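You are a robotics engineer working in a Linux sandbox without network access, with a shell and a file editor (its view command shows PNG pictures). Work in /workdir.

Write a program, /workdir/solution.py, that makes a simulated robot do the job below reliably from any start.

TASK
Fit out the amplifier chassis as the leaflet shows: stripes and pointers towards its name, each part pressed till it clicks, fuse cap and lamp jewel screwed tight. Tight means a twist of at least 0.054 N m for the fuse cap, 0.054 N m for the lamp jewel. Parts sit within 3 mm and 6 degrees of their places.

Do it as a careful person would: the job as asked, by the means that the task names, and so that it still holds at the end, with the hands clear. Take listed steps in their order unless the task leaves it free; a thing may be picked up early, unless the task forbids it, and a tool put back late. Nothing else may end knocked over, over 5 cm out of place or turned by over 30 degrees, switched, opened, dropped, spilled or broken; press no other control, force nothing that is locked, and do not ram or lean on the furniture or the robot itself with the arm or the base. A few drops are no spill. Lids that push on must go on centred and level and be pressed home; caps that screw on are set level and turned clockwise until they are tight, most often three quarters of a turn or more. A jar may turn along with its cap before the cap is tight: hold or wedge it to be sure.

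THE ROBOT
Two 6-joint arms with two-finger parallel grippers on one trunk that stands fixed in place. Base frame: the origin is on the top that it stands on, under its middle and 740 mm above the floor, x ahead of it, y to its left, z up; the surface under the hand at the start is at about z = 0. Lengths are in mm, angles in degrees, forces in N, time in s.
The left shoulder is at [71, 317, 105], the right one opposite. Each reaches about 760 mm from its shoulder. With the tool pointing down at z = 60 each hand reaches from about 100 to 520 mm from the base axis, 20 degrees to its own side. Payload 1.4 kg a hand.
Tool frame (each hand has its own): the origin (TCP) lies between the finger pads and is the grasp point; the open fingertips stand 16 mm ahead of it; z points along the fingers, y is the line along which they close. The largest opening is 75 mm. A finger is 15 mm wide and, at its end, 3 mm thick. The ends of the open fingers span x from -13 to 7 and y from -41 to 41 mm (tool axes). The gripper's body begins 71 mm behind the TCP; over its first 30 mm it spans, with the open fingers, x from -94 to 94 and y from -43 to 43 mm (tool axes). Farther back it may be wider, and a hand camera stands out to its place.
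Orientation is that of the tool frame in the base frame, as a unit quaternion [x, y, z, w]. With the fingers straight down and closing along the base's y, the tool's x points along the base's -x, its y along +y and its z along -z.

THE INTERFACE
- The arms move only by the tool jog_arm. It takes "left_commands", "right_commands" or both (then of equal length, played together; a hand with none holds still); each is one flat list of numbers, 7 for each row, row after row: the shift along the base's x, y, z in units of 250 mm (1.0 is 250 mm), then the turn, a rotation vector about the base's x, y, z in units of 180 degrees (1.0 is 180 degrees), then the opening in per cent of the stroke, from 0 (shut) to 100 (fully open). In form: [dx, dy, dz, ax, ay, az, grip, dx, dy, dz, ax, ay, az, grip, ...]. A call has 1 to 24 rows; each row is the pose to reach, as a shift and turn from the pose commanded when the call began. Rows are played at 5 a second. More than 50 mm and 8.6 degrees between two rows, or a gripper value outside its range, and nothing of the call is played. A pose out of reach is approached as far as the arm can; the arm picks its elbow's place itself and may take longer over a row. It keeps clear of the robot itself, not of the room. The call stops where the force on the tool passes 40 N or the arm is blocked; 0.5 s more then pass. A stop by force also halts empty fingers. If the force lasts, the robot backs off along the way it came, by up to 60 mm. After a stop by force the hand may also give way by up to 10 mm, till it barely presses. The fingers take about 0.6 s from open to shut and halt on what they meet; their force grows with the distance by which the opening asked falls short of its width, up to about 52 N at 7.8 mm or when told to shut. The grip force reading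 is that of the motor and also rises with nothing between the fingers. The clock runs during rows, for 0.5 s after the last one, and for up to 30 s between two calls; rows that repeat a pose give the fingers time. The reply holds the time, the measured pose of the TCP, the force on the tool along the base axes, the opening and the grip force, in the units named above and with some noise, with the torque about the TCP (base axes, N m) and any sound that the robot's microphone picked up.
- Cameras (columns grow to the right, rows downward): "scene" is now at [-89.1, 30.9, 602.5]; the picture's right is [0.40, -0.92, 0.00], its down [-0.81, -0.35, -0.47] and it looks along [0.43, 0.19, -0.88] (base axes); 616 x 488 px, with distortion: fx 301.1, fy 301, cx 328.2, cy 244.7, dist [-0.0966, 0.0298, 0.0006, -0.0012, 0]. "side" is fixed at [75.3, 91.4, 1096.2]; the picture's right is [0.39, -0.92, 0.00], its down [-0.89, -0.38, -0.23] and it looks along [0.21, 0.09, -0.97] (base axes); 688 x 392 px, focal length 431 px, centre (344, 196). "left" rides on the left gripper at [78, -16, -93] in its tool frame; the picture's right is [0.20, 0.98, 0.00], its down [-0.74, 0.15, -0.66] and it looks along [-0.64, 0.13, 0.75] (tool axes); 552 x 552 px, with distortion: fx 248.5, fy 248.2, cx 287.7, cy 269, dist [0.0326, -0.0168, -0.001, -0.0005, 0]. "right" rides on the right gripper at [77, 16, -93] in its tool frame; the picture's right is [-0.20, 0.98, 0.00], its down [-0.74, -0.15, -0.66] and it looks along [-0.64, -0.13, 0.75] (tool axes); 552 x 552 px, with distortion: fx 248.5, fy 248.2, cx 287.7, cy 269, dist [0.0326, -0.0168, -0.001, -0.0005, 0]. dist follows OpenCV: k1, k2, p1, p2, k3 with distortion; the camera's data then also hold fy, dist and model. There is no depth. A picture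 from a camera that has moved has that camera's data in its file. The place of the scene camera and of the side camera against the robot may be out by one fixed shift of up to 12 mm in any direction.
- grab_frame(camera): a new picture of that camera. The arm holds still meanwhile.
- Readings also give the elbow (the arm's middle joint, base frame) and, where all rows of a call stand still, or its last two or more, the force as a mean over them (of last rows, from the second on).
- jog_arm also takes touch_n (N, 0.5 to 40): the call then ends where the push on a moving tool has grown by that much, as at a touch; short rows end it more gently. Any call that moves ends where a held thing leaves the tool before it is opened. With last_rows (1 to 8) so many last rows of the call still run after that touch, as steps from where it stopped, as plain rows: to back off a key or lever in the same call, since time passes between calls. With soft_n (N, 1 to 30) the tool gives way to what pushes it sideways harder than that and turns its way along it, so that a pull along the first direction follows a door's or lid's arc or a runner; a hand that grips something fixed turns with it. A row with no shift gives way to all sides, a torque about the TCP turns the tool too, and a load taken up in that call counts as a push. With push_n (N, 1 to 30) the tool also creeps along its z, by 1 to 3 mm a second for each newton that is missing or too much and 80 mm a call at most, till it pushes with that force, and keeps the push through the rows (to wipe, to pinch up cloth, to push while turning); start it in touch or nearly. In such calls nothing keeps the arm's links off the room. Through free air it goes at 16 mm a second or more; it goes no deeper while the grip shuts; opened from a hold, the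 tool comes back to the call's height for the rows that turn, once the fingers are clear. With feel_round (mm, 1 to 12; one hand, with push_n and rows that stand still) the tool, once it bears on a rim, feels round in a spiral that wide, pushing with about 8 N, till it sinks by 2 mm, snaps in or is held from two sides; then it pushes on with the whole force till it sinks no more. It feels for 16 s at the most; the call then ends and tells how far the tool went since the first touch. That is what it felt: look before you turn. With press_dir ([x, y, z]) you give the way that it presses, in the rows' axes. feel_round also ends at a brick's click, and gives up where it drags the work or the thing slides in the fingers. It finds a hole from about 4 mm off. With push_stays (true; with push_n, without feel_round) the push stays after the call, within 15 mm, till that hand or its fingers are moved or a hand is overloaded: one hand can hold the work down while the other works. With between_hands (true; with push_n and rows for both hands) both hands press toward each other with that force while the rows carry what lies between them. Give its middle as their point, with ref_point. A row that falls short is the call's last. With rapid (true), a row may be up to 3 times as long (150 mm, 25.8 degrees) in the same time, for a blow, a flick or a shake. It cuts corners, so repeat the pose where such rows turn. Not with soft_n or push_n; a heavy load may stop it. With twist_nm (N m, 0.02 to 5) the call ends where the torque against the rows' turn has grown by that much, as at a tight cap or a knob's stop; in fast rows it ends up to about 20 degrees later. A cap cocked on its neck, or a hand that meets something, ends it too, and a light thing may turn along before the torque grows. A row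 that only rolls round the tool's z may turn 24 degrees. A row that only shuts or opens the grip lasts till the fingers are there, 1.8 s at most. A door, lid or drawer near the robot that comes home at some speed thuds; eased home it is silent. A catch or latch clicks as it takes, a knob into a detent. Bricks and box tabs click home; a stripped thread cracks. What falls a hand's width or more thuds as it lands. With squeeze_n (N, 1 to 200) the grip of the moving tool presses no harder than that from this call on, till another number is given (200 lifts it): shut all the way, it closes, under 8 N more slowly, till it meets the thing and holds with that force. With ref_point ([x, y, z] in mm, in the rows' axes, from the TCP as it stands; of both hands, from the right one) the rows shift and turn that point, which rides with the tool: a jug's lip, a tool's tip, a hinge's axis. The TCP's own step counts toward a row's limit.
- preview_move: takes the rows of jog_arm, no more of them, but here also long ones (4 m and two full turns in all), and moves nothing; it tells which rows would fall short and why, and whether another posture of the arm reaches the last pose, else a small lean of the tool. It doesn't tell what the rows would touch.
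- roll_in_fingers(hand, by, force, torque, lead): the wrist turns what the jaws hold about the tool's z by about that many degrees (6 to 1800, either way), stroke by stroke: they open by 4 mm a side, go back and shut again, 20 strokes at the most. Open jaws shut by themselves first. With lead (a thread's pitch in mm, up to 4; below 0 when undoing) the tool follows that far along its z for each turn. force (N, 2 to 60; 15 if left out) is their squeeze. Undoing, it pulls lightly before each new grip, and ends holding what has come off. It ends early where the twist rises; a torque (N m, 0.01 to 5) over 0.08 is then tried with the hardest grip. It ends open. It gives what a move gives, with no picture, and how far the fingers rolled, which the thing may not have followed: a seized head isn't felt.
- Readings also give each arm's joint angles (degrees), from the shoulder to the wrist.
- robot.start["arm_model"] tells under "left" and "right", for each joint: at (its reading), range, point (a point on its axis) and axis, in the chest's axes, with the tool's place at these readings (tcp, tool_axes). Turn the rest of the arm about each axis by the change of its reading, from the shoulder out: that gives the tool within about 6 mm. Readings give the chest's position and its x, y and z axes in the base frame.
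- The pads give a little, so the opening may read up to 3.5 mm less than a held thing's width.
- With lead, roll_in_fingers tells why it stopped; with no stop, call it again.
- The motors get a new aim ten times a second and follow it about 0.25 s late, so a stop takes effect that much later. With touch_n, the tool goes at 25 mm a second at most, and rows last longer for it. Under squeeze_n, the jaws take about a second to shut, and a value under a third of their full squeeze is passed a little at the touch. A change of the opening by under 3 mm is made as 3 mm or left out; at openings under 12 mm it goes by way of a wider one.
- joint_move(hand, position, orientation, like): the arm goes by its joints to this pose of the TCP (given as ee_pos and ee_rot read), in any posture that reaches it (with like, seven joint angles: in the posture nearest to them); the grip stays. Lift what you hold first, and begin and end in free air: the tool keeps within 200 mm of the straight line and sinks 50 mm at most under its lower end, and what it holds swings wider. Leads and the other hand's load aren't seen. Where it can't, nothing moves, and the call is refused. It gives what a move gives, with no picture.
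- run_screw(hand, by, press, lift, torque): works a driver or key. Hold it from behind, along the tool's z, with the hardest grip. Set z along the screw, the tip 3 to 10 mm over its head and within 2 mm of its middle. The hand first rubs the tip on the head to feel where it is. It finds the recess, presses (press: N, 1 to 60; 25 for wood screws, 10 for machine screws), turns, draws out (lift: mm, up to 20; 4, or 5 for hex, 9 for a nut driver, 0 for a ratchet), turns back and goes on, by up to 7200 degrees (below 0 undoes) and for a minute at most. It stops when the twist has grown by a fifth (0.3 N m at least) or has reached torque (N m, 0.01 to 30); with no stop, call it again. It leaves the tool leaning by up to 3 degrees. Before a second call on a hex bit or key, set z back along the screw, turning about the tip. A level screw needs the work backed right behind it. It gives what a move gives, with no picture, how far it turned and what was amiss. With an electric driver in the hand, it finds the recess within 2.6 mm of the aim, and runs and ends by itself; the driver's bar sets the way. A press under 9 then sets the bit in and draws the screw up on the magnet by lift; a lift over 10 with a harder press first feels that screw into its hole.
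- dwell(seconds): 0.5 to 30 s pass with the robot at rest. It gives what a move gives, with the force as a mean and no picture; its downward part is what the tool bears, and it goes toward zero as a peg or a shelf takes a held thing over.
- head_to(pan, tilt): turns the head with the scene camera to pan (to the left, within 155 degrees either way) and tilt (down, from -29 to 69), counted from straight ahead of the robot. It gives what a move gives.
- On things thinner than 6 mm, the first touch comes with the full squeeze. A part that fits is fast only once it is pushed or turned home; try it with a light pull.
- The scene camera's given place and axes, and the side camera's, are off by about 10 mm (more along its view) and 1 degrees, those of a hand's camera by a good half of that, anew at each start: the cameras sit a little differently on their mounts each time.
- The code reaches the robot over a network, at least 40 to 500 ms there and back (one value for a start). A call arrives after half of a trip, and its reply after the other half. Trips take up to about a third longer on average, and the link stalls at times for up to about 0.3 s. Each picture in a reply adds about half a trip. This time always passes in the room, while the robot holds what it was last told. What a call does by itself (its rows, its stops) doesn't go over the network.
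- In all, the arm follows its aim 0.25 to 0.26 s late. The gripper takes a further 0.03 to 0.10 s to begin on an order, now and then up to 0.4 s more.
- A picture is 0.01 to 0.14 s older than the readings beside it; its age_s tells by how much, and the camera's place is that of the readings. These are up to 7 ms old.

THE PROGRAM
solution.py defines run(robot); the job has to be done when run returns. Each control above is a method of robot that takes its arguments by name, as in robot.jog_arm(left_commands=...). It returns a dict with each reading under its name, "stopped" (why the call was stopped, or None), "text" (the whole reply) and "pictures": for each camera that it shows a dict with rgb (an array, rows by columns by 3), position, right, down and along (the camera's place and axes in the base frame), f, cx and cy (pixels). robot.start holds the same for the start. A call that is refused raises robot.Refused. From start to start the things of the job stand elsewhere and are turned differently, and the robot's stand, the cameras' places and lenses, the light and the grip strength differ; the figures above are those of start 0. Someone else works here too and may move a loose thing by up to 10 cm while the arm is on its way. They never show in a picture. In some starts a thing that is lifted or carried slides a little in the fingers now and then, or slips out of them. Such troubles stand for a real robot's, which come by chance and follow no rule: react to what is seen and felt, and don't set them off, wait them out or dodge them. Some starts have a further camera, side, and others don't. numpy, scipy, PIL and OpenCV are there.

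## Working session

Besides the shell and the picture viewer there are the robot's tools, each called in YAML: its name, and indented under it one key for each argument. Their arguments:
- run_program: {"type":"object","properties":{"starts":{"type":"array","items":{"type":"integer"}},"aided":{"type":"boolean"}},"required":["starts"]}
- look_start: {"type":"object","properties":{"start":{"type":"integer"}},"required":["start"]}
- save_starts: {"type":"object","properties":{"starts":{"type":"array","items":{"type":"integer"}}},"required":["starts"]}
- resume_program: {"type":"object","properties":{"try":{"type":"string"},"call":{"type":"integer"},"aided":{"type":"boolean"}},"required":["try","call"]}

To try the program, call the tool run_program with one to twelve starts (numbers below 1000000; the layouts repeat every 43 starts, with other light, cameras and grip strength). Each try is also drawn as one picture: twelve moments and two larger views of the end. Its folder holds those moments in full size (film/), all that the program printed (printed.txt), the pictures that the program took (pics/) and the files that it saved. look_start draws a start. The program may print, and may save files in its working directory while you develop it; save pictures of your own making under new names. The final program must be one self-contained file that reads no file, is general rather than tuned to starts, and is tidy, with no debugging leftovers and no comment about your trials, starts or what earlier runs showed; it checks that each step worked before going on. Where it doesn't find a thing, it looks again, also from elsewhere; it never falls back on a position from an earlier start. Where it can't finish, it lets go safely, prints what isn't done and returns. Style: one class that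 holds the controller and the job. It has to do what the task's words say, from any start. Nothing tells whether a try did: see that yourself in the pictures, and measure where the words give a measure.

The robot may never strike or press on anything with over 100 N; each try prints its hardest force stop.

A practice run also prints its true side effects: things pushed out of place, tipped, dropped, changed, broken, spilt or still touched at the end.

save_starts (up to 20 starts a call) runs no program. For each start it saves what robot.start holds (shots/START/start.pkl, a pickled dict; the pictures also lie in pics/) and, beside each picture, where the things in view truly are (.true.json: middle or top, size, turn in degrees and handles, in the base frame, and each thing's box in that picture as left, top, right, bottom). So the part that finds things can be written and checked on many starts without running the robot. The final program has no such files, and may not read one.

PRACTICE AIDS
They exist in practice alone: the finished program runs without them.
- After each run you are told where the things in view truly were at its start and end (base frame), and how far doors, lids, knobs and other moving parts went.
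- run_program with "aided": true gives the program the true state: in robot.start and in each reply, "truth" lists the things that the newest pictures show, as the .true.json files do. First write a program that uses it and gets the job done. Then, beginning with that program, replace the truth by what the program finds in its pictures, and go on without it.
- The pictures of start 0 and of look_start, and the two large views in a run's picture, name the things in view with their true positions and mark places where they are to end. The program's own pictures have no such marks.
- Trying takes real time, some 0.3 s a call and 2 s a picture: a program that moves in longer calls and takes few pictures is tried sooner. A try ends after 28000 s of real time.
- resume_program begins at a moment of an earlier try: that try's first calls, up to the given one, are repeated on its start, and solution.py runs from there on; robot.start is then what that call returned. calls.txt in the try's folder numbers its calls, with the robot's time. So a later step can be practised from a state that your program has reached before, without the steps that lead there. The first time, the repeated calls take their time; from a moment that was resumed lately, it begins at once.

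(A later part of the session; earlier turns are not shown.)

```bash
cd /workdir; cat > tab2.py <<'E'
import json,glob,sys,pickle
for s in sorted(int(x.split('/')[1]) for x in glob.glob('shots/*')):
    seen={}
    for f in glob.glob(f'shots/{s}/pics/*.true.json'):
        for t in json.load(open(f))['things']:
            seen[(t['name'],tuple(t['centre']))]=t
    d=pickle.load(open(f'shots/{s}/start.pkl','rb'))
    j=[k for k in seen if k[0]=='lamp jewel']
    p=[k for k in seen if k[0]=='preamp valve']
    print(s,len(d['pictures']),'L',[int(v) for v in d['left_ee_pos']],'R',[int(v) for v in d['right_ee_pos']],'jewel',j[0][1][:2] if j else None,'pre',min(p)[1][:2] if p else None,len(seen),'; '.join(f"{k[0][:9]} {int(k[1][0])},{int(k[1][1])},{int(k[1][2])} y{int(t['yaw'])}"+(f" T{t['tilt']}" if t['tilt'] else '') for k,t in sorted(seen.items()) if t['tilt']))
E
python3 tab2.py
```

```text
0 4 L [167, 538, 118] R [398, -296, 121] jewel (263.0, -190.0) pre (263.0, 430.0) 16 
1 4 L [160, 541, 129] R [396, -296, 122] jewel (263.0, -140.0) pre (263.0, 480.0) 16 rectifier 397,674,23 y-112 T86
2 4 L [160, 541, 149] R [396, -296, 122] jewel (263.0, -140.0) pre (263.0, 480.0) 16 rectifier 401,671,23 y-73 T86
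3 4 L [397, 296, 117] R [397, -296, 122] jewel (213.0, -140.0) pre (213.0, 480.0) 16 
4 4 L [162, 540, 147] R [398, -297, 122] jewel (263.0, -190.0) pre (263.0, 430.0) 16 rectifier 400,620,23 y-75 T86
5 4 L [164, 539, 121] R [396, -296, 122] jewel (263.0, -190.0) pre (263.0, 430.0) 16 filter ca 328,623,21 y-89 T90; rectifier 420,623,24 y-66 T86
6 4 L [396, 296, 117] R [397, -296, 122] jewel (263.0, -390.0) pre (263.0, 230.0) 16 rectifier 420,431,25 y-117 T97
7 4 L [398, 296, 115] R [396, -296, 122] jewel (213.0, -290.0) pre (213.0, 330.0) 16 filter ca 277,523,21 y-82 T90
8 4 L [167, 538, 126] R [396, -296, 122] jewel (263.0, -190.0) pre (263.0, 430.0) 16 filter ca 327,623,21 y-89 T90; power val 424,555,21 y89 T92
9 4 L [397, 296, 118] R [396, -296, 121] jewel None pre (208.0, 460.0) 16 filter ca 298,573,21 y-89 T90
10 4 L [397, 296, 108] R [393, -297, 125] jewel (263.0, -90.0) pre (263.0, 530.0) 16 power val 421,669,33 y132 T73; rectifier 400,728,25 y-87 T93
11 4 L [160, 541, 122] R [398, -296, 122] jewel (263.0, -140.0) pre (263.0, 480.0) 16 filter ca 338,678,21 y90 T90; rectifier 448,573,24 y-159 T86
12 4 L [167, 538, 127] R [396, -296, 122] jewel (263.0, -190.0) pre (263.0, 430.0) 16 
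13 4 L [398, 297, 123] R [397, -296, 121] jewel (263.0, -290.0) pre (263.0, 330.0) 16 rectifier 422,524,23 y-87 T86
14 4 L [396, 296, 135] R [396, -296, 121] jewel (263.0, -240.0) pre (263.0, 380.0) 16 filter ca 358,572,21 y-96 T90
15 4 L [396, 296, 109] R [398, -297, 121] jewel (263.0, -390.0) pre (263.0, 230.0) 16 rectifier 339,569,19 y130 T86
16 4 L [396, 296, 116] R [396, -296, 121] jewel (213.0, -190.0) pre (213.0, 430.0) 16 power val 292,686,16 y95 T92; rectifier 386,620,24 y118 T86
17 4 L [167, 538, 126] R [398, -297, 121] jewel (263.0, -190.0) pre (263.0, 430.0) 16 
18 4 L [160, 540, 125] R [396, -296, 122] jewel (263.0, -190.0) pre (263.0, 430.0) 16 rectifier 413,743,19 y27 T86
19 4 L [167, 538, 127] R [396, -297, 121] jewel (263.0, -190.0) pre (263.0, 430.0) 16 
20 4 L [397, 296, 118] R [396, -296, 122] jewel (263.0, -390.0) pre (263.0, 230.0) 16 power val 422,355,21 y-83 T92; rectifier 429,430,25 y-43 T96
21 4 L [189, 627, 118] R [396, -296, 122] jewel (213.0, -190.0) pre (213.0, 430.0) 16 filter ca 274,622,21 y-84 T90
22 4 L [160, 541, 128] R [398, -296, 126] jewel (265.0, -138.0) pre (263.0, 480.0) 16 rectifier 410,673,23 y-72 T86
23 4 L [166, 538, 127] R [396, -296, 122] jewel (263.0, -190.0) pre (263.0, 430.0) 16 filter ca 351,622,23 y-82 T92
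24 4 L [396, 296, 116] R [396, -297, 122] jewel (213.0, -290.0) pre (213.0, 330.0) 16 
25 4 L [166, 539, 130] R [393, -296, 125] jewel (263.0, -190.0) pre (263.0, 430.0) 16 
26 4 L [193, 528, 133] R [396, -296, 122] jewel (263.0, -240.0) pre (263.0, 380.0) 16 power val 424,506,21 y-101 T92; rectifier 394,572,23 y-97 T86
27 4 L [167, 538, 131] R [396, -296, 121] jewel (263.0, -190.0) pre (263.0, 430.0) 16 power val 425,551,21 y65 T92
28 4 L [190, 529, 151] R [397, -296, 122] jewel (263.0, -240.0) pre (257.0, 537.0) 16 power val 427,492,21 y-105 T92; rectifier 345,580,26 y-74 T94
29 4 L [399, 296, 103] R [393, -297, 126] jewel (213.0, -240.0) pre (213.0, 380.0) 16 rectifier 357,572,24 y6 T86
30 4 L [160, 541, 127] R [396, -296, 122] jewel (263.0, -140.0) pre (263.0, 480.0) 16 
31 4 L [398, 296, 117] R [396, -296, 122] jewel (263.0, -390.0) pre (263.0, 230.0) 16 rectifier 441,414,26 y-94 T92
32 4 L [392, 296, 118] R [396, -297, 122] jewel (263.0, -390.0) pre (263.0, 230.0) 16 filter ca 347,533,17 y-86 T90; rectifier 444,349,25 y-80 T95
33 4 L [165, 535, 146] R [397, -296, 121] jewel (263.0, -190.0) pre (263.0, 430.0) 16 filter ca 344,624,21 y-173 T90
34 4 L [161, 540, 120] R [397, -297, 122] jewel (263.0, -140.0) pre (263.0, 480.0) 16 filter ca 374,676,21 y-87 T90; rectifier 449,669,25 y-20 T95
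35 4 L [184, 530, 117] R [397, -296, 122] jewel (213.0, -240.0) pre (213.0, 380.0) 16 filter ca 330,565,22 y-177 T90
36 4 L [160, 540, 127] R [397, -297, 121] jewel (263.0, -140.0) pre (263.0, 480.0) 16 filter ca 340,674,21 y102 T90
37 4 L [398, 296, 112] R [396, -296, 121] jewel (213.0, -190.0) pre (213.0, 430.0) 16 rectifier 362,624,23 y-76 T86
38 4 L [160, 541, 126] R [396, -296, 122] jewel (263.0, -140.0) pre (263.0, 480.0) 16 
39 4 L [164, 540, 136] R [396, -296, 122] jewel (263.0, -190.0) pre (263.0, 430.0) 16 rectifier 413,623,23 y124 T86
40 4 L [164, 539, 126] R [392, -297, 124] jewel (265.0, -191.0) pre (263.0, 430.0) 16 rectifier 398,626,24 y83 T86
41 4 L [397, 296, 127] R [395, -297, 121] jewel (263.0, -240.0) pre (263.0, 380.0) 16 rectifier 432,570,24 y-105 T85
42 4 L [219, 510, 116] R [396, -296, 122] jewel (263.0, -290.0) pre (263.0, 330.0) 16 filter ca 439,561,24 y50 T103; power val 425,442,21 y-98 T92; rectifier 385,577,21 y18 T101
43 4 L [168, 538, 118] R [398, -296, 121] jewel (263.0, -190.0) pre (263.0, 430.0) 16 
44 4 L [160, 541, 129] R [396, -296, 121] jewel (263.0, -140.0) pre (263.0, 480.0) 16 rectifier 397,674,23 y-112 T86
45 4 L [160, 541, 149] R [396, -296, 122] jewel (263.0, -140.0) pre (263.0, 480.0) 16 rectifier 401,671,23 y-73 T86
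46 4 L [398, 296, 117] R [396, -296, 122] jewel (213.0, -140.0) pre (213.0, 480.0) 16 
47 4 L [162, 540, 147] R [398, -296, 121] jewel (263.0, -190.0) pre (263.0, 430.0) 16 rectifier 400,620,23 y-75 T86
48 4 L [163, 539, 121] R [396, -296, 122] jewel (263.0, -190.0) pre (263.0, 430.0) 16 filter ca 328,623,21 y-89 T90; rectifier 420,623,24 y-66 T86
49 4 L [396, 296, 117] R [397, -296, 122] jewel (263.0, -390.0) pre (263.0, 230.0) 16 rectifier 420,431,25 y-117 T97
50 4 L [398, 296, 115] R [396, -296, 122] jewel (213.0, -290.0) pre (213.0, 330.0) 16 filter ca 277,523,21 y-82 T90
51 4 L [167, 538, 126] R [396, -296, 122] jewel (263.0, -190.0) pre (263.0, 430.0) 16 filter ca 327,623,21 y-89 T90; power val 424,555,21 y89 T92
52 4 L [397, 296, 118] R [396, -296, 122] jewel (213.0, -240.0) pre (208.0, 460.0) 16 filter ca 298,573,21 y-89 T90
53 4 L [397, 296, 108] R [393, -296, 125] jewel (263.0, -90.0) pre (263.0, 530.0) 16 power val 421,669,33 y132 T73; rectifier 400,728,25 y-87 T93
54 4 L [160, 541, 123] R [398, -296, 122] jewel (263.0, -140.0) pre (263.0, 480.0) 16 filter ca 338,678,21 y90 T90; rectifier 448,573,24 y-159 T86
55 4 L [167, 538, 127] R [396, -296, 121] jewel (263.0, -190.0) pre (263.0, 430.0) 16 
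56 4 L [398, 296, 123] R [397, -296, 121] jewel None pre (263.0, 330.0) 16 rectifier 422,524,23 y-87 T86
57 4 L [396, 296, 135] R [396, -296, 121] jewel (263.0, -240.0) pre (263.0, 380.0) 16 filter ca 358,572,21 y-96 T90
58 4 L [396, 296, 109] R [398, -297, 121] jewel (263.0, -390.0) pre (263.0, 230.0) 16 rectifier 339,569,19 y130 T86
59 4 L [396, 297, 116] R [396, -296, 121] jewel (213.0, -190.0) pre (213.0, 430.0) 16 power val 292,686,16 y95 T92; rectifier 386,620,24 y118 T86
```

```bash
cd /workdir; mkdir -p v; cat > mont.py <<'E'
import sys,cv2,numpy as np
def mont(files,out,cols=2,scale=1.0,crop=None,labels=True):
    ims=[]
    for f in files:
        im=cv2.imread(f) if isinstance(f,str) else f
        if crop: im=im[crop[1]:crop[3],crop[0]:crop[2]]
        im=cv2.resize(im,None,fx=scale,fy=scale,interpolation=cv2.INTER_CUBIC)
        if labels and isinstance(f,str): cv2.putText(im,f[-28:],(2,12),0,0.4,(0,255,255),1)
        ims.append(im)
    h=max(i.shape[0] for i in ims); w=max(i.shape[1] for i in ims)
    rows=(len(ims)+cols-1)//cols
    M=np.zeros((rows*h,cols*w,3),np.uint8)
    for k,i in enumerate(ims):
        r,c=divmod(k,cols); M[r*h:r*h+i.shape[0],c*w:c*w+i.shape[1]]=i
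    cv2.imwrite(out,M)
if __name__=='__main__':
    out=sys.argv[1]; cols=int(sys.argv[2]); sc=float(sys.argv[3]); crop=None; fs=sys.argv[4:]
    if ',' in fs[0]: crop=[int(x) for x in fs[0].split(',')]; fs=fs[1:]
    mont(fs,out,cols,sc,crop)
E
python3 mont.py v/a.png 2 1.2 shots/42/pics/000_side.png shots/10/pics/000_side.png shots/16/pics/000_side.png shots/32/pics/000_side.png; python3 mont.py v/b.png 1 4 280,0,530,260 shots/3/pics/000_scene.png
```

```text
(no output)
```

View /workdir/v/a.png

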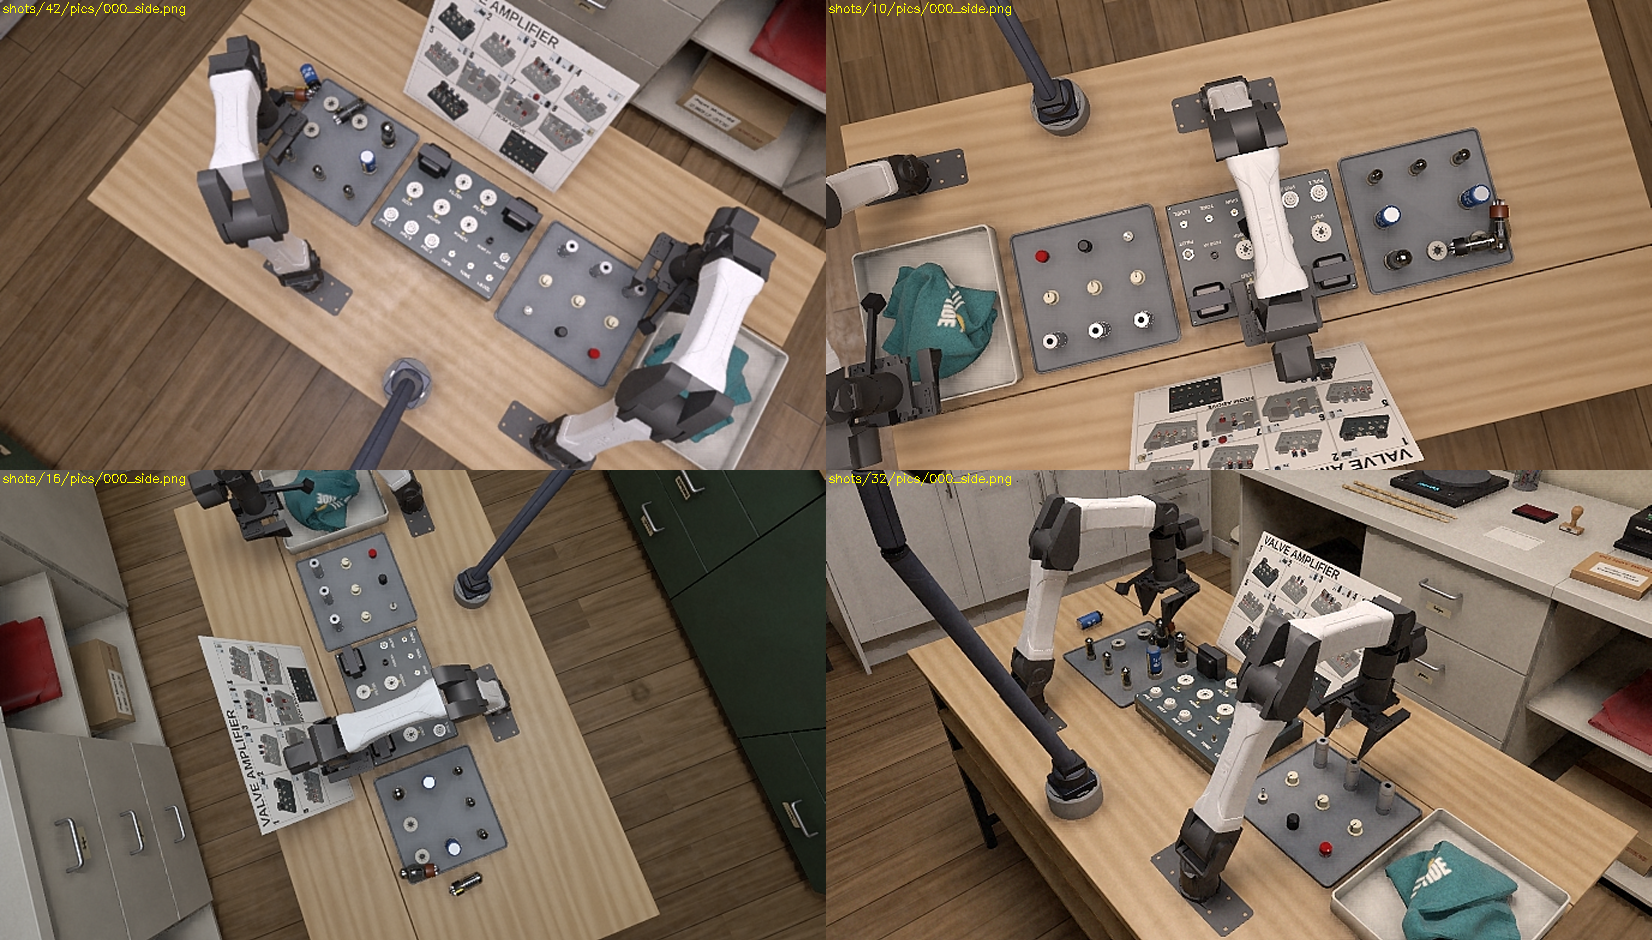

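View /workdir/v/b.png

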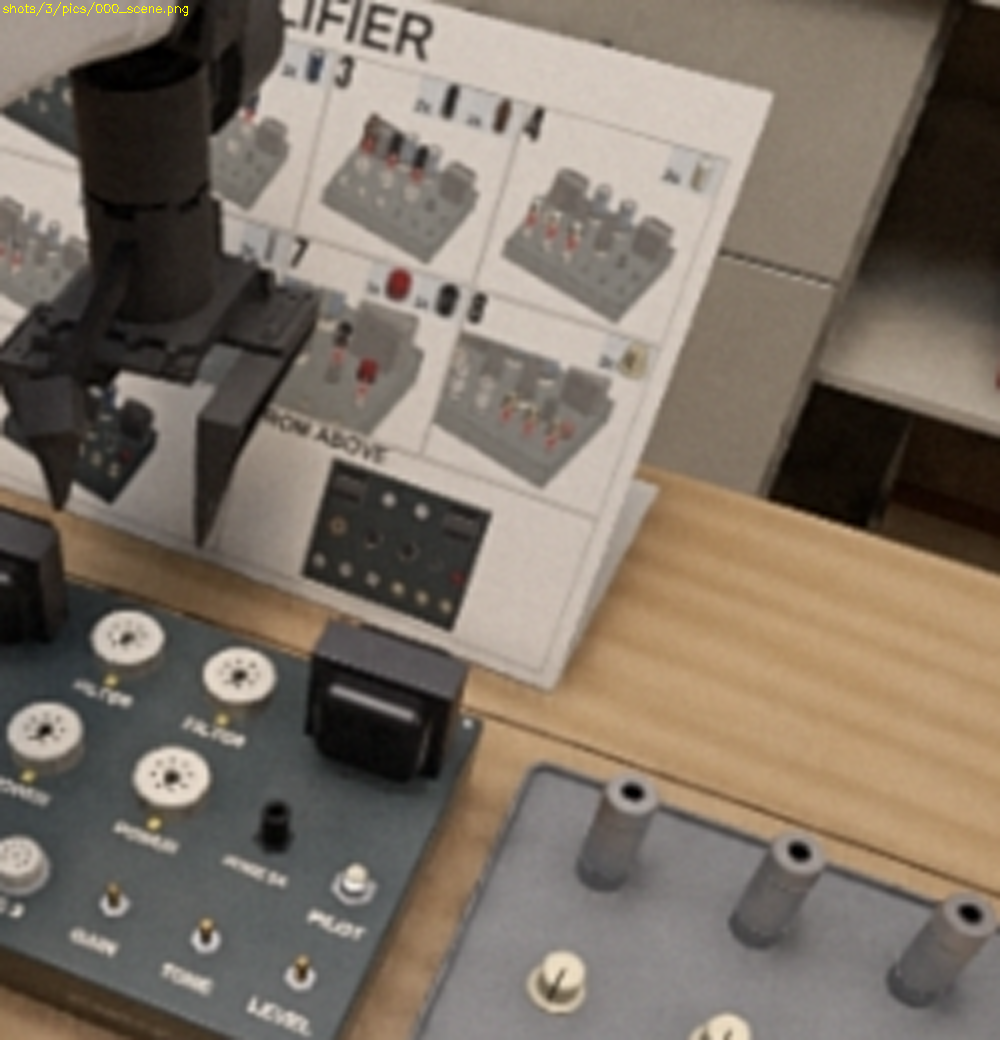

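```bash
cd /workdir; cat > solution.py <<'E'
import numpy as np, os, pickle, time, sys
from scipy.spatial.transform import Rotation as Rot
DOWN=np.array([[-1.,0,0],[0,1,0],[0,0,-1]])
def ori(yaw=0,pitch=0,roll=0):
    return (Rot.from_euler('z',yaw,degrees=True)*Rot.from_euler('y',-pitch,degrees=True)*Rot.from_matrix(DOWN)*Rot.from_euler('z',roll,degrees=True))
def run(robot):
    print(os.getcwd(), os.listdir('.'), os.cpu_count(), sys.version)
    print([a for a in dir(robot) if not a.startswith('_')])
    print(robot.start.keys())
    print(robot.start.get('truth'))
    log=[]
    def go(hand,p,R,cam=None):
        try:
            r=robot.joint_move(hand=hand,position=list(map(float,p)),orientation=[float(x) for x in R.as_quat()])
            print(r['text']); print(r.keys())
        except robot.Refused as e:
            print('refused',p,e); return
        r=robot.grab_frame(camera=cam or hand)
        print(r['text']); print(r.keys()); log.append(r)
    r=robot.jog_arm(left_commands=[0,0,0.16,0,0,0,100,0,0,0.32,0,0,0,100,0,0,0.4,0,0,0,100],right_commands=[0,0,0.16,0,0,0,100,0,0,0.32,0,0,0,100,0,0,0.4,0,0,0,100])
    print(r['text']); print(r.keys(), r['pictures'].keys())
    go('left',[400,500,180],ori())
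    go('left',[330,500,150],ori())
    go('left',[400,220,180],ori())
    go('left',[350,200,130],ori())
    go('left',[440,280,240],ori(0,45))
    go('left',[460,280,220],ori(0,55))
    go('left',[460,160,220],ori(0,55))
    go('left',[450,200,160],ori(0,40))
    go('left',[300,450,200],ori())
    go('right',[370,-110,130],ori())
    go('right',[300,-110,90],ori())
    go('right',[370,150,150],ori(30))
    r=robot.head_to(pan=20,tilt=40); print(r['text'])
    r=robot.grab_frame(camera='scene'); log.append(r)
    pickle.dump(log,open('log.pkl','wb'))
E
```

```text
(no output)
```

run_program:
  starts: [0]
  aided: true

```text
start 0: the program ran to its end; ended at 13 s after 23 calls; force stops 0; side effects: none; picture: runs/005_start0/film.png
truly, at the start (base frame, mm): filter capacitor middle [340.0, 590.0, 44.0], turned -87.0 degrees; filter capacitor middle [340.0, 430.0, 44.0], turned -80.0 degrees; rectifier valve middle [417.0, 590.0, 56.0], turned -83.0 degrees; power valve middle [417.0, 510.0, 51.0], turned -97.0 degrees; power valve middle [417.0, 430.0, 51.0], turned -95.0 degrees; preamp valve middle [263.0, 590.0, 38.0], turned -81.0 degrees; preamp valve middle [263.0, 510.0, 38.0], turned -102.0 degrees; preamp valve middle [263.0, 430.0, 38.0], turned -82.0 degrees; valve shield middle [417.0, -30.0, 37.0], turned -83.0 degrees; valve shield middle [417.0, -110.0, 37.0], turned -91.0 degrees; valve shield middle [417.0, -190.0, 37.0], turned -95.0 degrees; control knob middle [340.0, -30.0, 15.0], turned -95.0 degrees; control knob middle [340.0, -110.0, 15.0], turned -96.0 degrees; control knob middle [340.0, -190.0, 15.0], turned -91.0 degrees; fuse cap middle [263.0, -110.0, 18.0], turned -90.0 degrees; lamp jewel middle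 [263.0, -190.0, 15.0], turned -90.0 degrees
truly, at the end (base frame, mm): glass fuse middle [263.0, -30.0, 21.0], turned -90.0 degrees; filter capacitor middle [340.0, 590.0, 44.0], turned -87.0 degrees; filter capacitor middle [340.0, 430.0, 44.0], turned -80.0 degrees; rectifier valve middle [417.0, 590.0, 56.0], turned -83.0 degrees; power valve middle [417.0, 510.0, 51.0], turned -97.0 degrees; power valve middle [417.0, 430.0, 51.0], turned -95.0 degrees; preamp valve middle [263.0, 510.0, 38.0], turned -102.0 degrees; preamp valve middle [263.0, 430.0, 38.0], turned -82.0 degrees; valve shield middle [417.0, -30.0, 37.0], turned -83.0 degrees; valve shield middle [417.0, -110.0, 37.0], turned -91.0 degrees; valve shield middle [417.0, -190.0, 37.0], turned -95.0 degrees; control knob middle [340.0, -30.0, 15.0], turned -95.0 degrees; control knob middle [340.0, -110.0, 15.0], turned -96.0 degrees; control knob middle [340.0, -190.0, 15.0], turned -91.0 degrees; fuse cap middle [263.0, -110.0, 18.0], turned -90.0 degrees; lamp jewel middle [263.0, -190.0, 15.0], turned -90.0 degrees
0], [0.0, 1.0, 0.0], [0.0, 0.0, 1.0]]
head pan, tilt: [23.5, 61.8]
dict_keys(['stopped', 'text', 'time_s', 'left_ee_pos', 'left_ee_rot', 'left_contact_force', 'left_moment', 'left_opening', 'left_gripper_force', 'left_joint angles', 'left_elbow', 'right_ee_pos', 'right_ee_rot', 'right_contact_force', 'right_moment', 'right_opening', 'right_gripper_force', 'right_joint angles', 'right_elbow', 'chest position', 'chest axes', 'head pan, tilt', 'truth', 'pictures'])
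taken
dict_keys(['stopped', 'text', 'taken', 'truth', 'pictures'])
time_s: 11.0
left_ee_pos: [450.6, 199.3, 161.4]
left_ee_rot: [-0.003, 0.938, 0.001, 0.345]
left_contact_force: [-0.3, -0.3, -0.2]
left_moment: [0.0, 0.0, -0.01]
left_opening: 74.9
left_gripper_force: 0.0
left_joint angles: [17.7, 2.9, 0.0, 99.6, 38.5, 101.6, 13.9]
left_elbow: [92.1, 289.8, 369.0]
right_ee_pos: [301.0, -110.0, 89.8]
right_ee_rot: [0.001, 1.0, 0.001, -0.003]
right_contact_force: [3.6, 1.4, -0.3]
right_moment: [0.0, 0.04, -0.03]
right_opening: 74.9
right_gripper_force: 0.0
right_joint angles: [33.5, 16.1, 0.0, 94.3, 69.9, 89.7, 33.6]
right_elbow: [138.0, -249.1, 359.0]
chest position: [-0.0, -0.0, 105.2]
chest axes: [[1.0, 0.0, 0.0], [0.0, 1.0, 0.0], [0.0, 0.0, 1.0]]
head pan, tilt: [23.5, 61.8]
dict_keys(['stopped', 'text', 'time_s', 'left_ee_pos', 'left_ee_rot', 'left_contact_force', 'left_moment', 'left_opening', 'left_gripper_force', 'left_joint angles', 'left_elbow', 'right_ee_pos', 'right_ee_rot', 'right_contact_force', 'right_moment', 'right_opening', 'right_gripper_force', 'right_joint angles', 'right_elbow', 'chest position', 'chest axes', 'head pan, tilt', 'truth', 'pictures'])
taken
dict_keys(['stopped', 'text', 'taken', 'truth', 'pictures'])
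refused [370, 150, 150] it found no way there; nothing moved
time_s: 12.6
left_ee_pos: [450.6, 199.3, 161.4]
left_ee_rot: [-0.003, 0.938, 0.001, 0.345]
left_contact_force: [-0.7, -0.3, -0.1]
left_moment: [0.01, -0.03, -0.03]
left_opening: 74.9
left_gripper_force: 0.0
left_joint angles: [17.7, 2.9, 0.0, 99.6, 38.5, 101.6, 13.9]
left_elbow: [92.1, 289.8, 369.0]
right_ee_pos: [300.7, -109.8, 89.5]
right_ee_rot: [0.0, 1.0, 0.0, -0.004]
right_contact_force: [1.9, 1.2, 0.3]
right_moment: [-0.01, 0.05, -0.05]
right_opening: 74.9
right_gripper_force: 0.1
right_joint angles: [33.6, 16.1, 0.0, 94.3, 70.0, 89.7, 33.6]
right_elbow: [138.1, -248.1, 359.0]
chest position: [-0.0, -0.0, 105.2]
chest axes: [[1.0, 0.0, 0.0], [0.0, 1.0, 0.0], [0.0, 0.0, 1.0]]
head pan, tilt: [20.0, 40.1]
```

```bash
cd /workdir; ls -R runs/005_start0; head -c 6000 runs/005_start0/printed.txt | cut -c1-700; cat runs/005_start0/calls.txt | cut -c1-200; grep -n refused runs/005_start0/printed.txt
```

```text
runs/005_start0:
calls.txt
film
film.png
log.pkl
pics
printed.txt
solution.py

runs/005_start0/film:
00_0s.png
01_0s.png
02_6s.png
03_6s.png
04_6s.png
05_11s.png
06_11s.png
07_13s.png
08_13s.png
09_13s.png
10_13s.png
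11_13s.png

runs/005_start0/pics:
000_left.json
000_left.png
000_right.json
000_right.png
000_scene.json
000_scene.png
000_side.json
000_side.png
004_left.json
004_left.png
007_left.json
007_left.png
009_left.json
009_left.png
012_left.json
012_left.png
014_left.json
014_left.png
016_left.json
016_left.png
019_right.json
019_right.png
021_right.json
021_right.png
025_scene.json
025_scene.png
/workdir/runs/005_start0 ['.link', 'solution.py', 'printed.txt', 'pics'] 2 3.13.15 (main, Aug  5 2026, 12:25:43) [GCC 15.3.0]
['Refused', 'start']
dict_keys(['stopped', 'text', 'time_s', 'left_ee_pos', 'left_ee_rot', 'left_contact_force', 'left_moment', 'left_opening', 'left_gripper_force', 'left_joint angles', 'left_elbow', 'right_ee_pos', 'right_ee_rot', 'right_contact_force', 'right_moment', 'right_opening', 'right_gripper_force', 'right_joint angles', 'right_elbow', 'chest position', 'chest axes', 'head pan, tilt', 'truth', 'pictures', 'arm_model'])
[{'name': 'filter capacitor', 'centre': [340.0, 590.0, 44.0], 'size': [33.0, 33.0, 74.0], 'yaw': -87.0, 'tilt': 0, 'foot_top_z': [7.0, 81.0]}, {'name': 'filter capacitor', 'centre': [340.0, 430.0, 44.0], 'size': [33.0, 33.0, 74.0], 'yaw': -80.0, 'tilt': 0, 'foot_top_z': [7.0, 81.0]}, {'name': 'rectifier valve', 'centre': [417.0, 590.0, 56.0], 'size': [39.0, 39.0, 98.0], 'yaw': -83.0, 'tilt': 0, 'foot_top_z': [7.0, 105.0]}, {'name': 'power valve', 'centre': [417.0, 510.0, 51.0], 'size': [32.0, 32.0, 88.0], 'yaw': -97.0, 'tilt': 0, 'foot_top_z': [7.0, 95.0]}, {'name': 'power valve', 'centre': [417.0, 430.0, 51.0], 'size': [32.0, 32.0, 88.0], 'yaw': -95.0, 'tilt': 0, 'foot_top_z': [7.0, 95.0]},
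time_s: 0.9
left_ee_pos: [168.6, 537.4, 158.0]
left_ee_rot: [0.001, 1.0, 0.007, 0.001]
left_contact_force: [-1.5, -2.0, -0.5]
left_moment: [0.04, 0.0, -0.03]
left_opening: 74.9
left_gripper_force: 0.1
left_joint angles: [-57.1, 1.9, 0.0, 95.2, 82.2, 90.3, -57.2]
left_elbow: [76.0, 324.0, 369.0]
right_ee_pos: [404.6, -295.7, 147.3]
right_ee_rot: [-0.001, 1.0, 0.003, 0.008]
right_contact_force: [-4.3, 0.3, -2.7]
right_moment: [0.01, -0.13, 0.03]
right_opening: 74.9
right_gripper_force: 0.0
right_joint angles: [0.6, 26.2, 0.0, 66.9, 86.0, 89.7, 0.5]
right_elbow: [197.1, -299.1, 341.9]
right hand out of reach, approached as far as the arm can: row 1 (row 1: joint 4 at its end (1 is at the shoulder); short by 12.0 mm and 0.0 degrees)
left joints allow a turn about the tool's z of: [60.0, -190.0]
right joints allow a turn about the tool's z of: [120.0, -120.0]
chest position: [-0.0, -0.0, 105.2]
chest axes: [[1.0, 0.0, 0.0], [0.0, 1.0, 0.0], [0.0, 0.0, 1.0]]
head pan, tilt: [23.5, 61.8]
dict_keys(['stopped', 'text', 'time_s', 'left_ee_pos', 'left_ee_rot', 'left_contact_force', 'left_moment', 'left_opening', 'left_gripper_force', 'left_joint angles', 'left_elbow', 'right_ee_pos', 'right_ee_rot', 'right_contact_force', 'right_moment', 'right_opening', 'right_gripper_force', 'right_joint angles', 'right_elbow', 'right hand out of reach, approached as far as the arm can', "left joints allow a turn about the tool's z of", "right joints allow a turn about the tool's z of", 'chest position', 'chest axes', 'head pan, tilt', 'truth', 'pictures']) dict_keys([])
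refused [400, 500, 180] it found no way there; nothing moved
time_s: 2.1
left_ee_pos: [329.4, 501.1, 151.2]
left_ee_rot: [0.0, 1.0, 0.004, 0.004]
left_contact_force: [-3.1, -2.4, -2.1]
left_moment: [0.01, -0.02, -0.02]
left_opening: 74.9
left_gripper_force: 0.1
left_joint angles: [-32.6, 22.6, 0.0, 71.3, 85.5, 90.3, -32.5]
left_elbow: [162.0, 365.0, 349.0]
right_ee_pos: [404.6, -296.9, 147.8]
right_ee_rot: [0.002, 1.0, 0.003, 0.009]
right_contact_force: [0.3, 0.0, 0.7]
right_moment: [-0.01, -0.1, 0.02]
right_opening: 74.9
right_gripper_force: 0.1
right_joint angles: [0.3, 26.2, 0.0, 66.8, 85.9, 89.7, 0.5]
right_elbow: [197.1, -299.1, 341.9]
chest position: [-0.0, -0.0, 105.2]
chest axes: [[1.0, -0.0001, 0.0], [0.0001, 1.0, 0.0], [0.0, 0.0, 1.0]]
head pan, tilt: [23.5, 61.8]
dict_keys(['stopped', 'text', 'time_s', 'left_ee_pos', 'left_ee_rot', 'left_contact_force', 'left_moment', 'left_opening', 'left_gripper_force', 'left_joint angles', 'left_elbow', 'right_ee_pos', 'right_ee_rot', 'right_contact_force', 'right_moment', 'right_opening', 'right_gripper_force', 'right_joint angles', 'right_elbow', 'chest position', 'chest axes', 'head pan, tilt', 'truth', 'pictures'])
taken
dict_keys(['stopped', 'text', 'taken', 'truth', 'pictures'])
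refused [400, 220, 180] it found no way there; nothing moved
time_s: 3.7
left_ee_pos: [351.8, 200.3, 129.4]
left_ee_rot: [-0.002, 1.0, -0.003, 0.0]
left_contact_force: [3.6, -0.5, 1.0]
left_moment: [-0.01, 0.02, -0.06]
left_opening: 74.9
left_gripper_force: 0.0
left_joint angles: [16.3, 17.2, 0.0, 83.8, 78.9, 89.7, 16.5]
left_elbow: [154.2, 271.9, 357.0]
right_ee_pos: [404.5, -296.5, 147.8]
ri
1 0.9 s jog_arm
2 2.1 s joint_move
3 2.2 s grab_frame
4 3.7 s joint_move
5 3.8 s grab_frame
6 4.9 s joint_move
7 5.0 s grab_frame
8 6.0 s joint_move
9 6.1 s grab_frame
10 7.2 s joint_move
11 7.3 s grab_frame
12 8.3 s joint_move
13 8.4 s grab_frame
14 9.7 s joint_move
15 9.8 s grab_frame
16 11.0 s joint_move
17 11.1 s grab_frame
18 12.6 s head_to
19 12.7 s grab_frame
29:refused [400, 500, 180] it found no way there; nothing moved
53:refused [400, 220, 180] it found no way there; nothing moved
169:refused [300, 450, 200] it found no way there; nothing moved
216:refused [370, 150, 150] it found no way there; nothing moved
```

View /workdir/runs/005_start0/film.png

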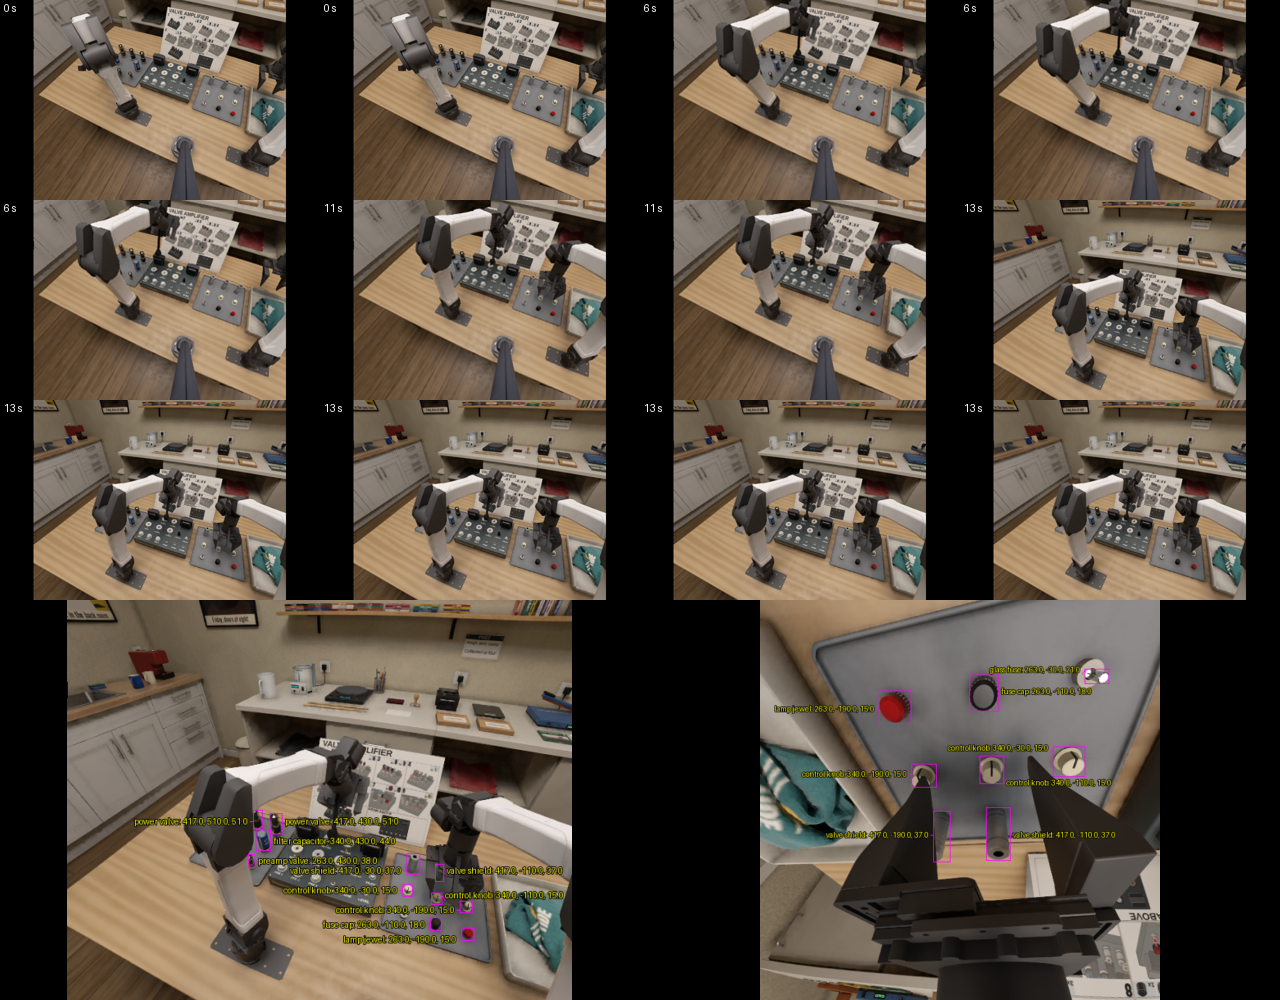

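```bash
cd /workdir; python3 - <<'E'
import cv2
from mont import mont
d='runs/005_start0/pics/'
ims=[cv2.rotate(cv2.imread(d+f),cv2.ROTATE_180) for f in ['009_left.png','012_left.png','014_left.png','016_left.png']]
mont(ims,'v/a.png',2,1.5)
ims=[cv2.rotate(cv2.imread(d+f),cv2.ROTATE_180) for f in ['004_left.png','007_left.png','019_right.png','021_right.png']]
mont(ims,'v/b.png',2,1.5)
E
```

```text
(no output)
```

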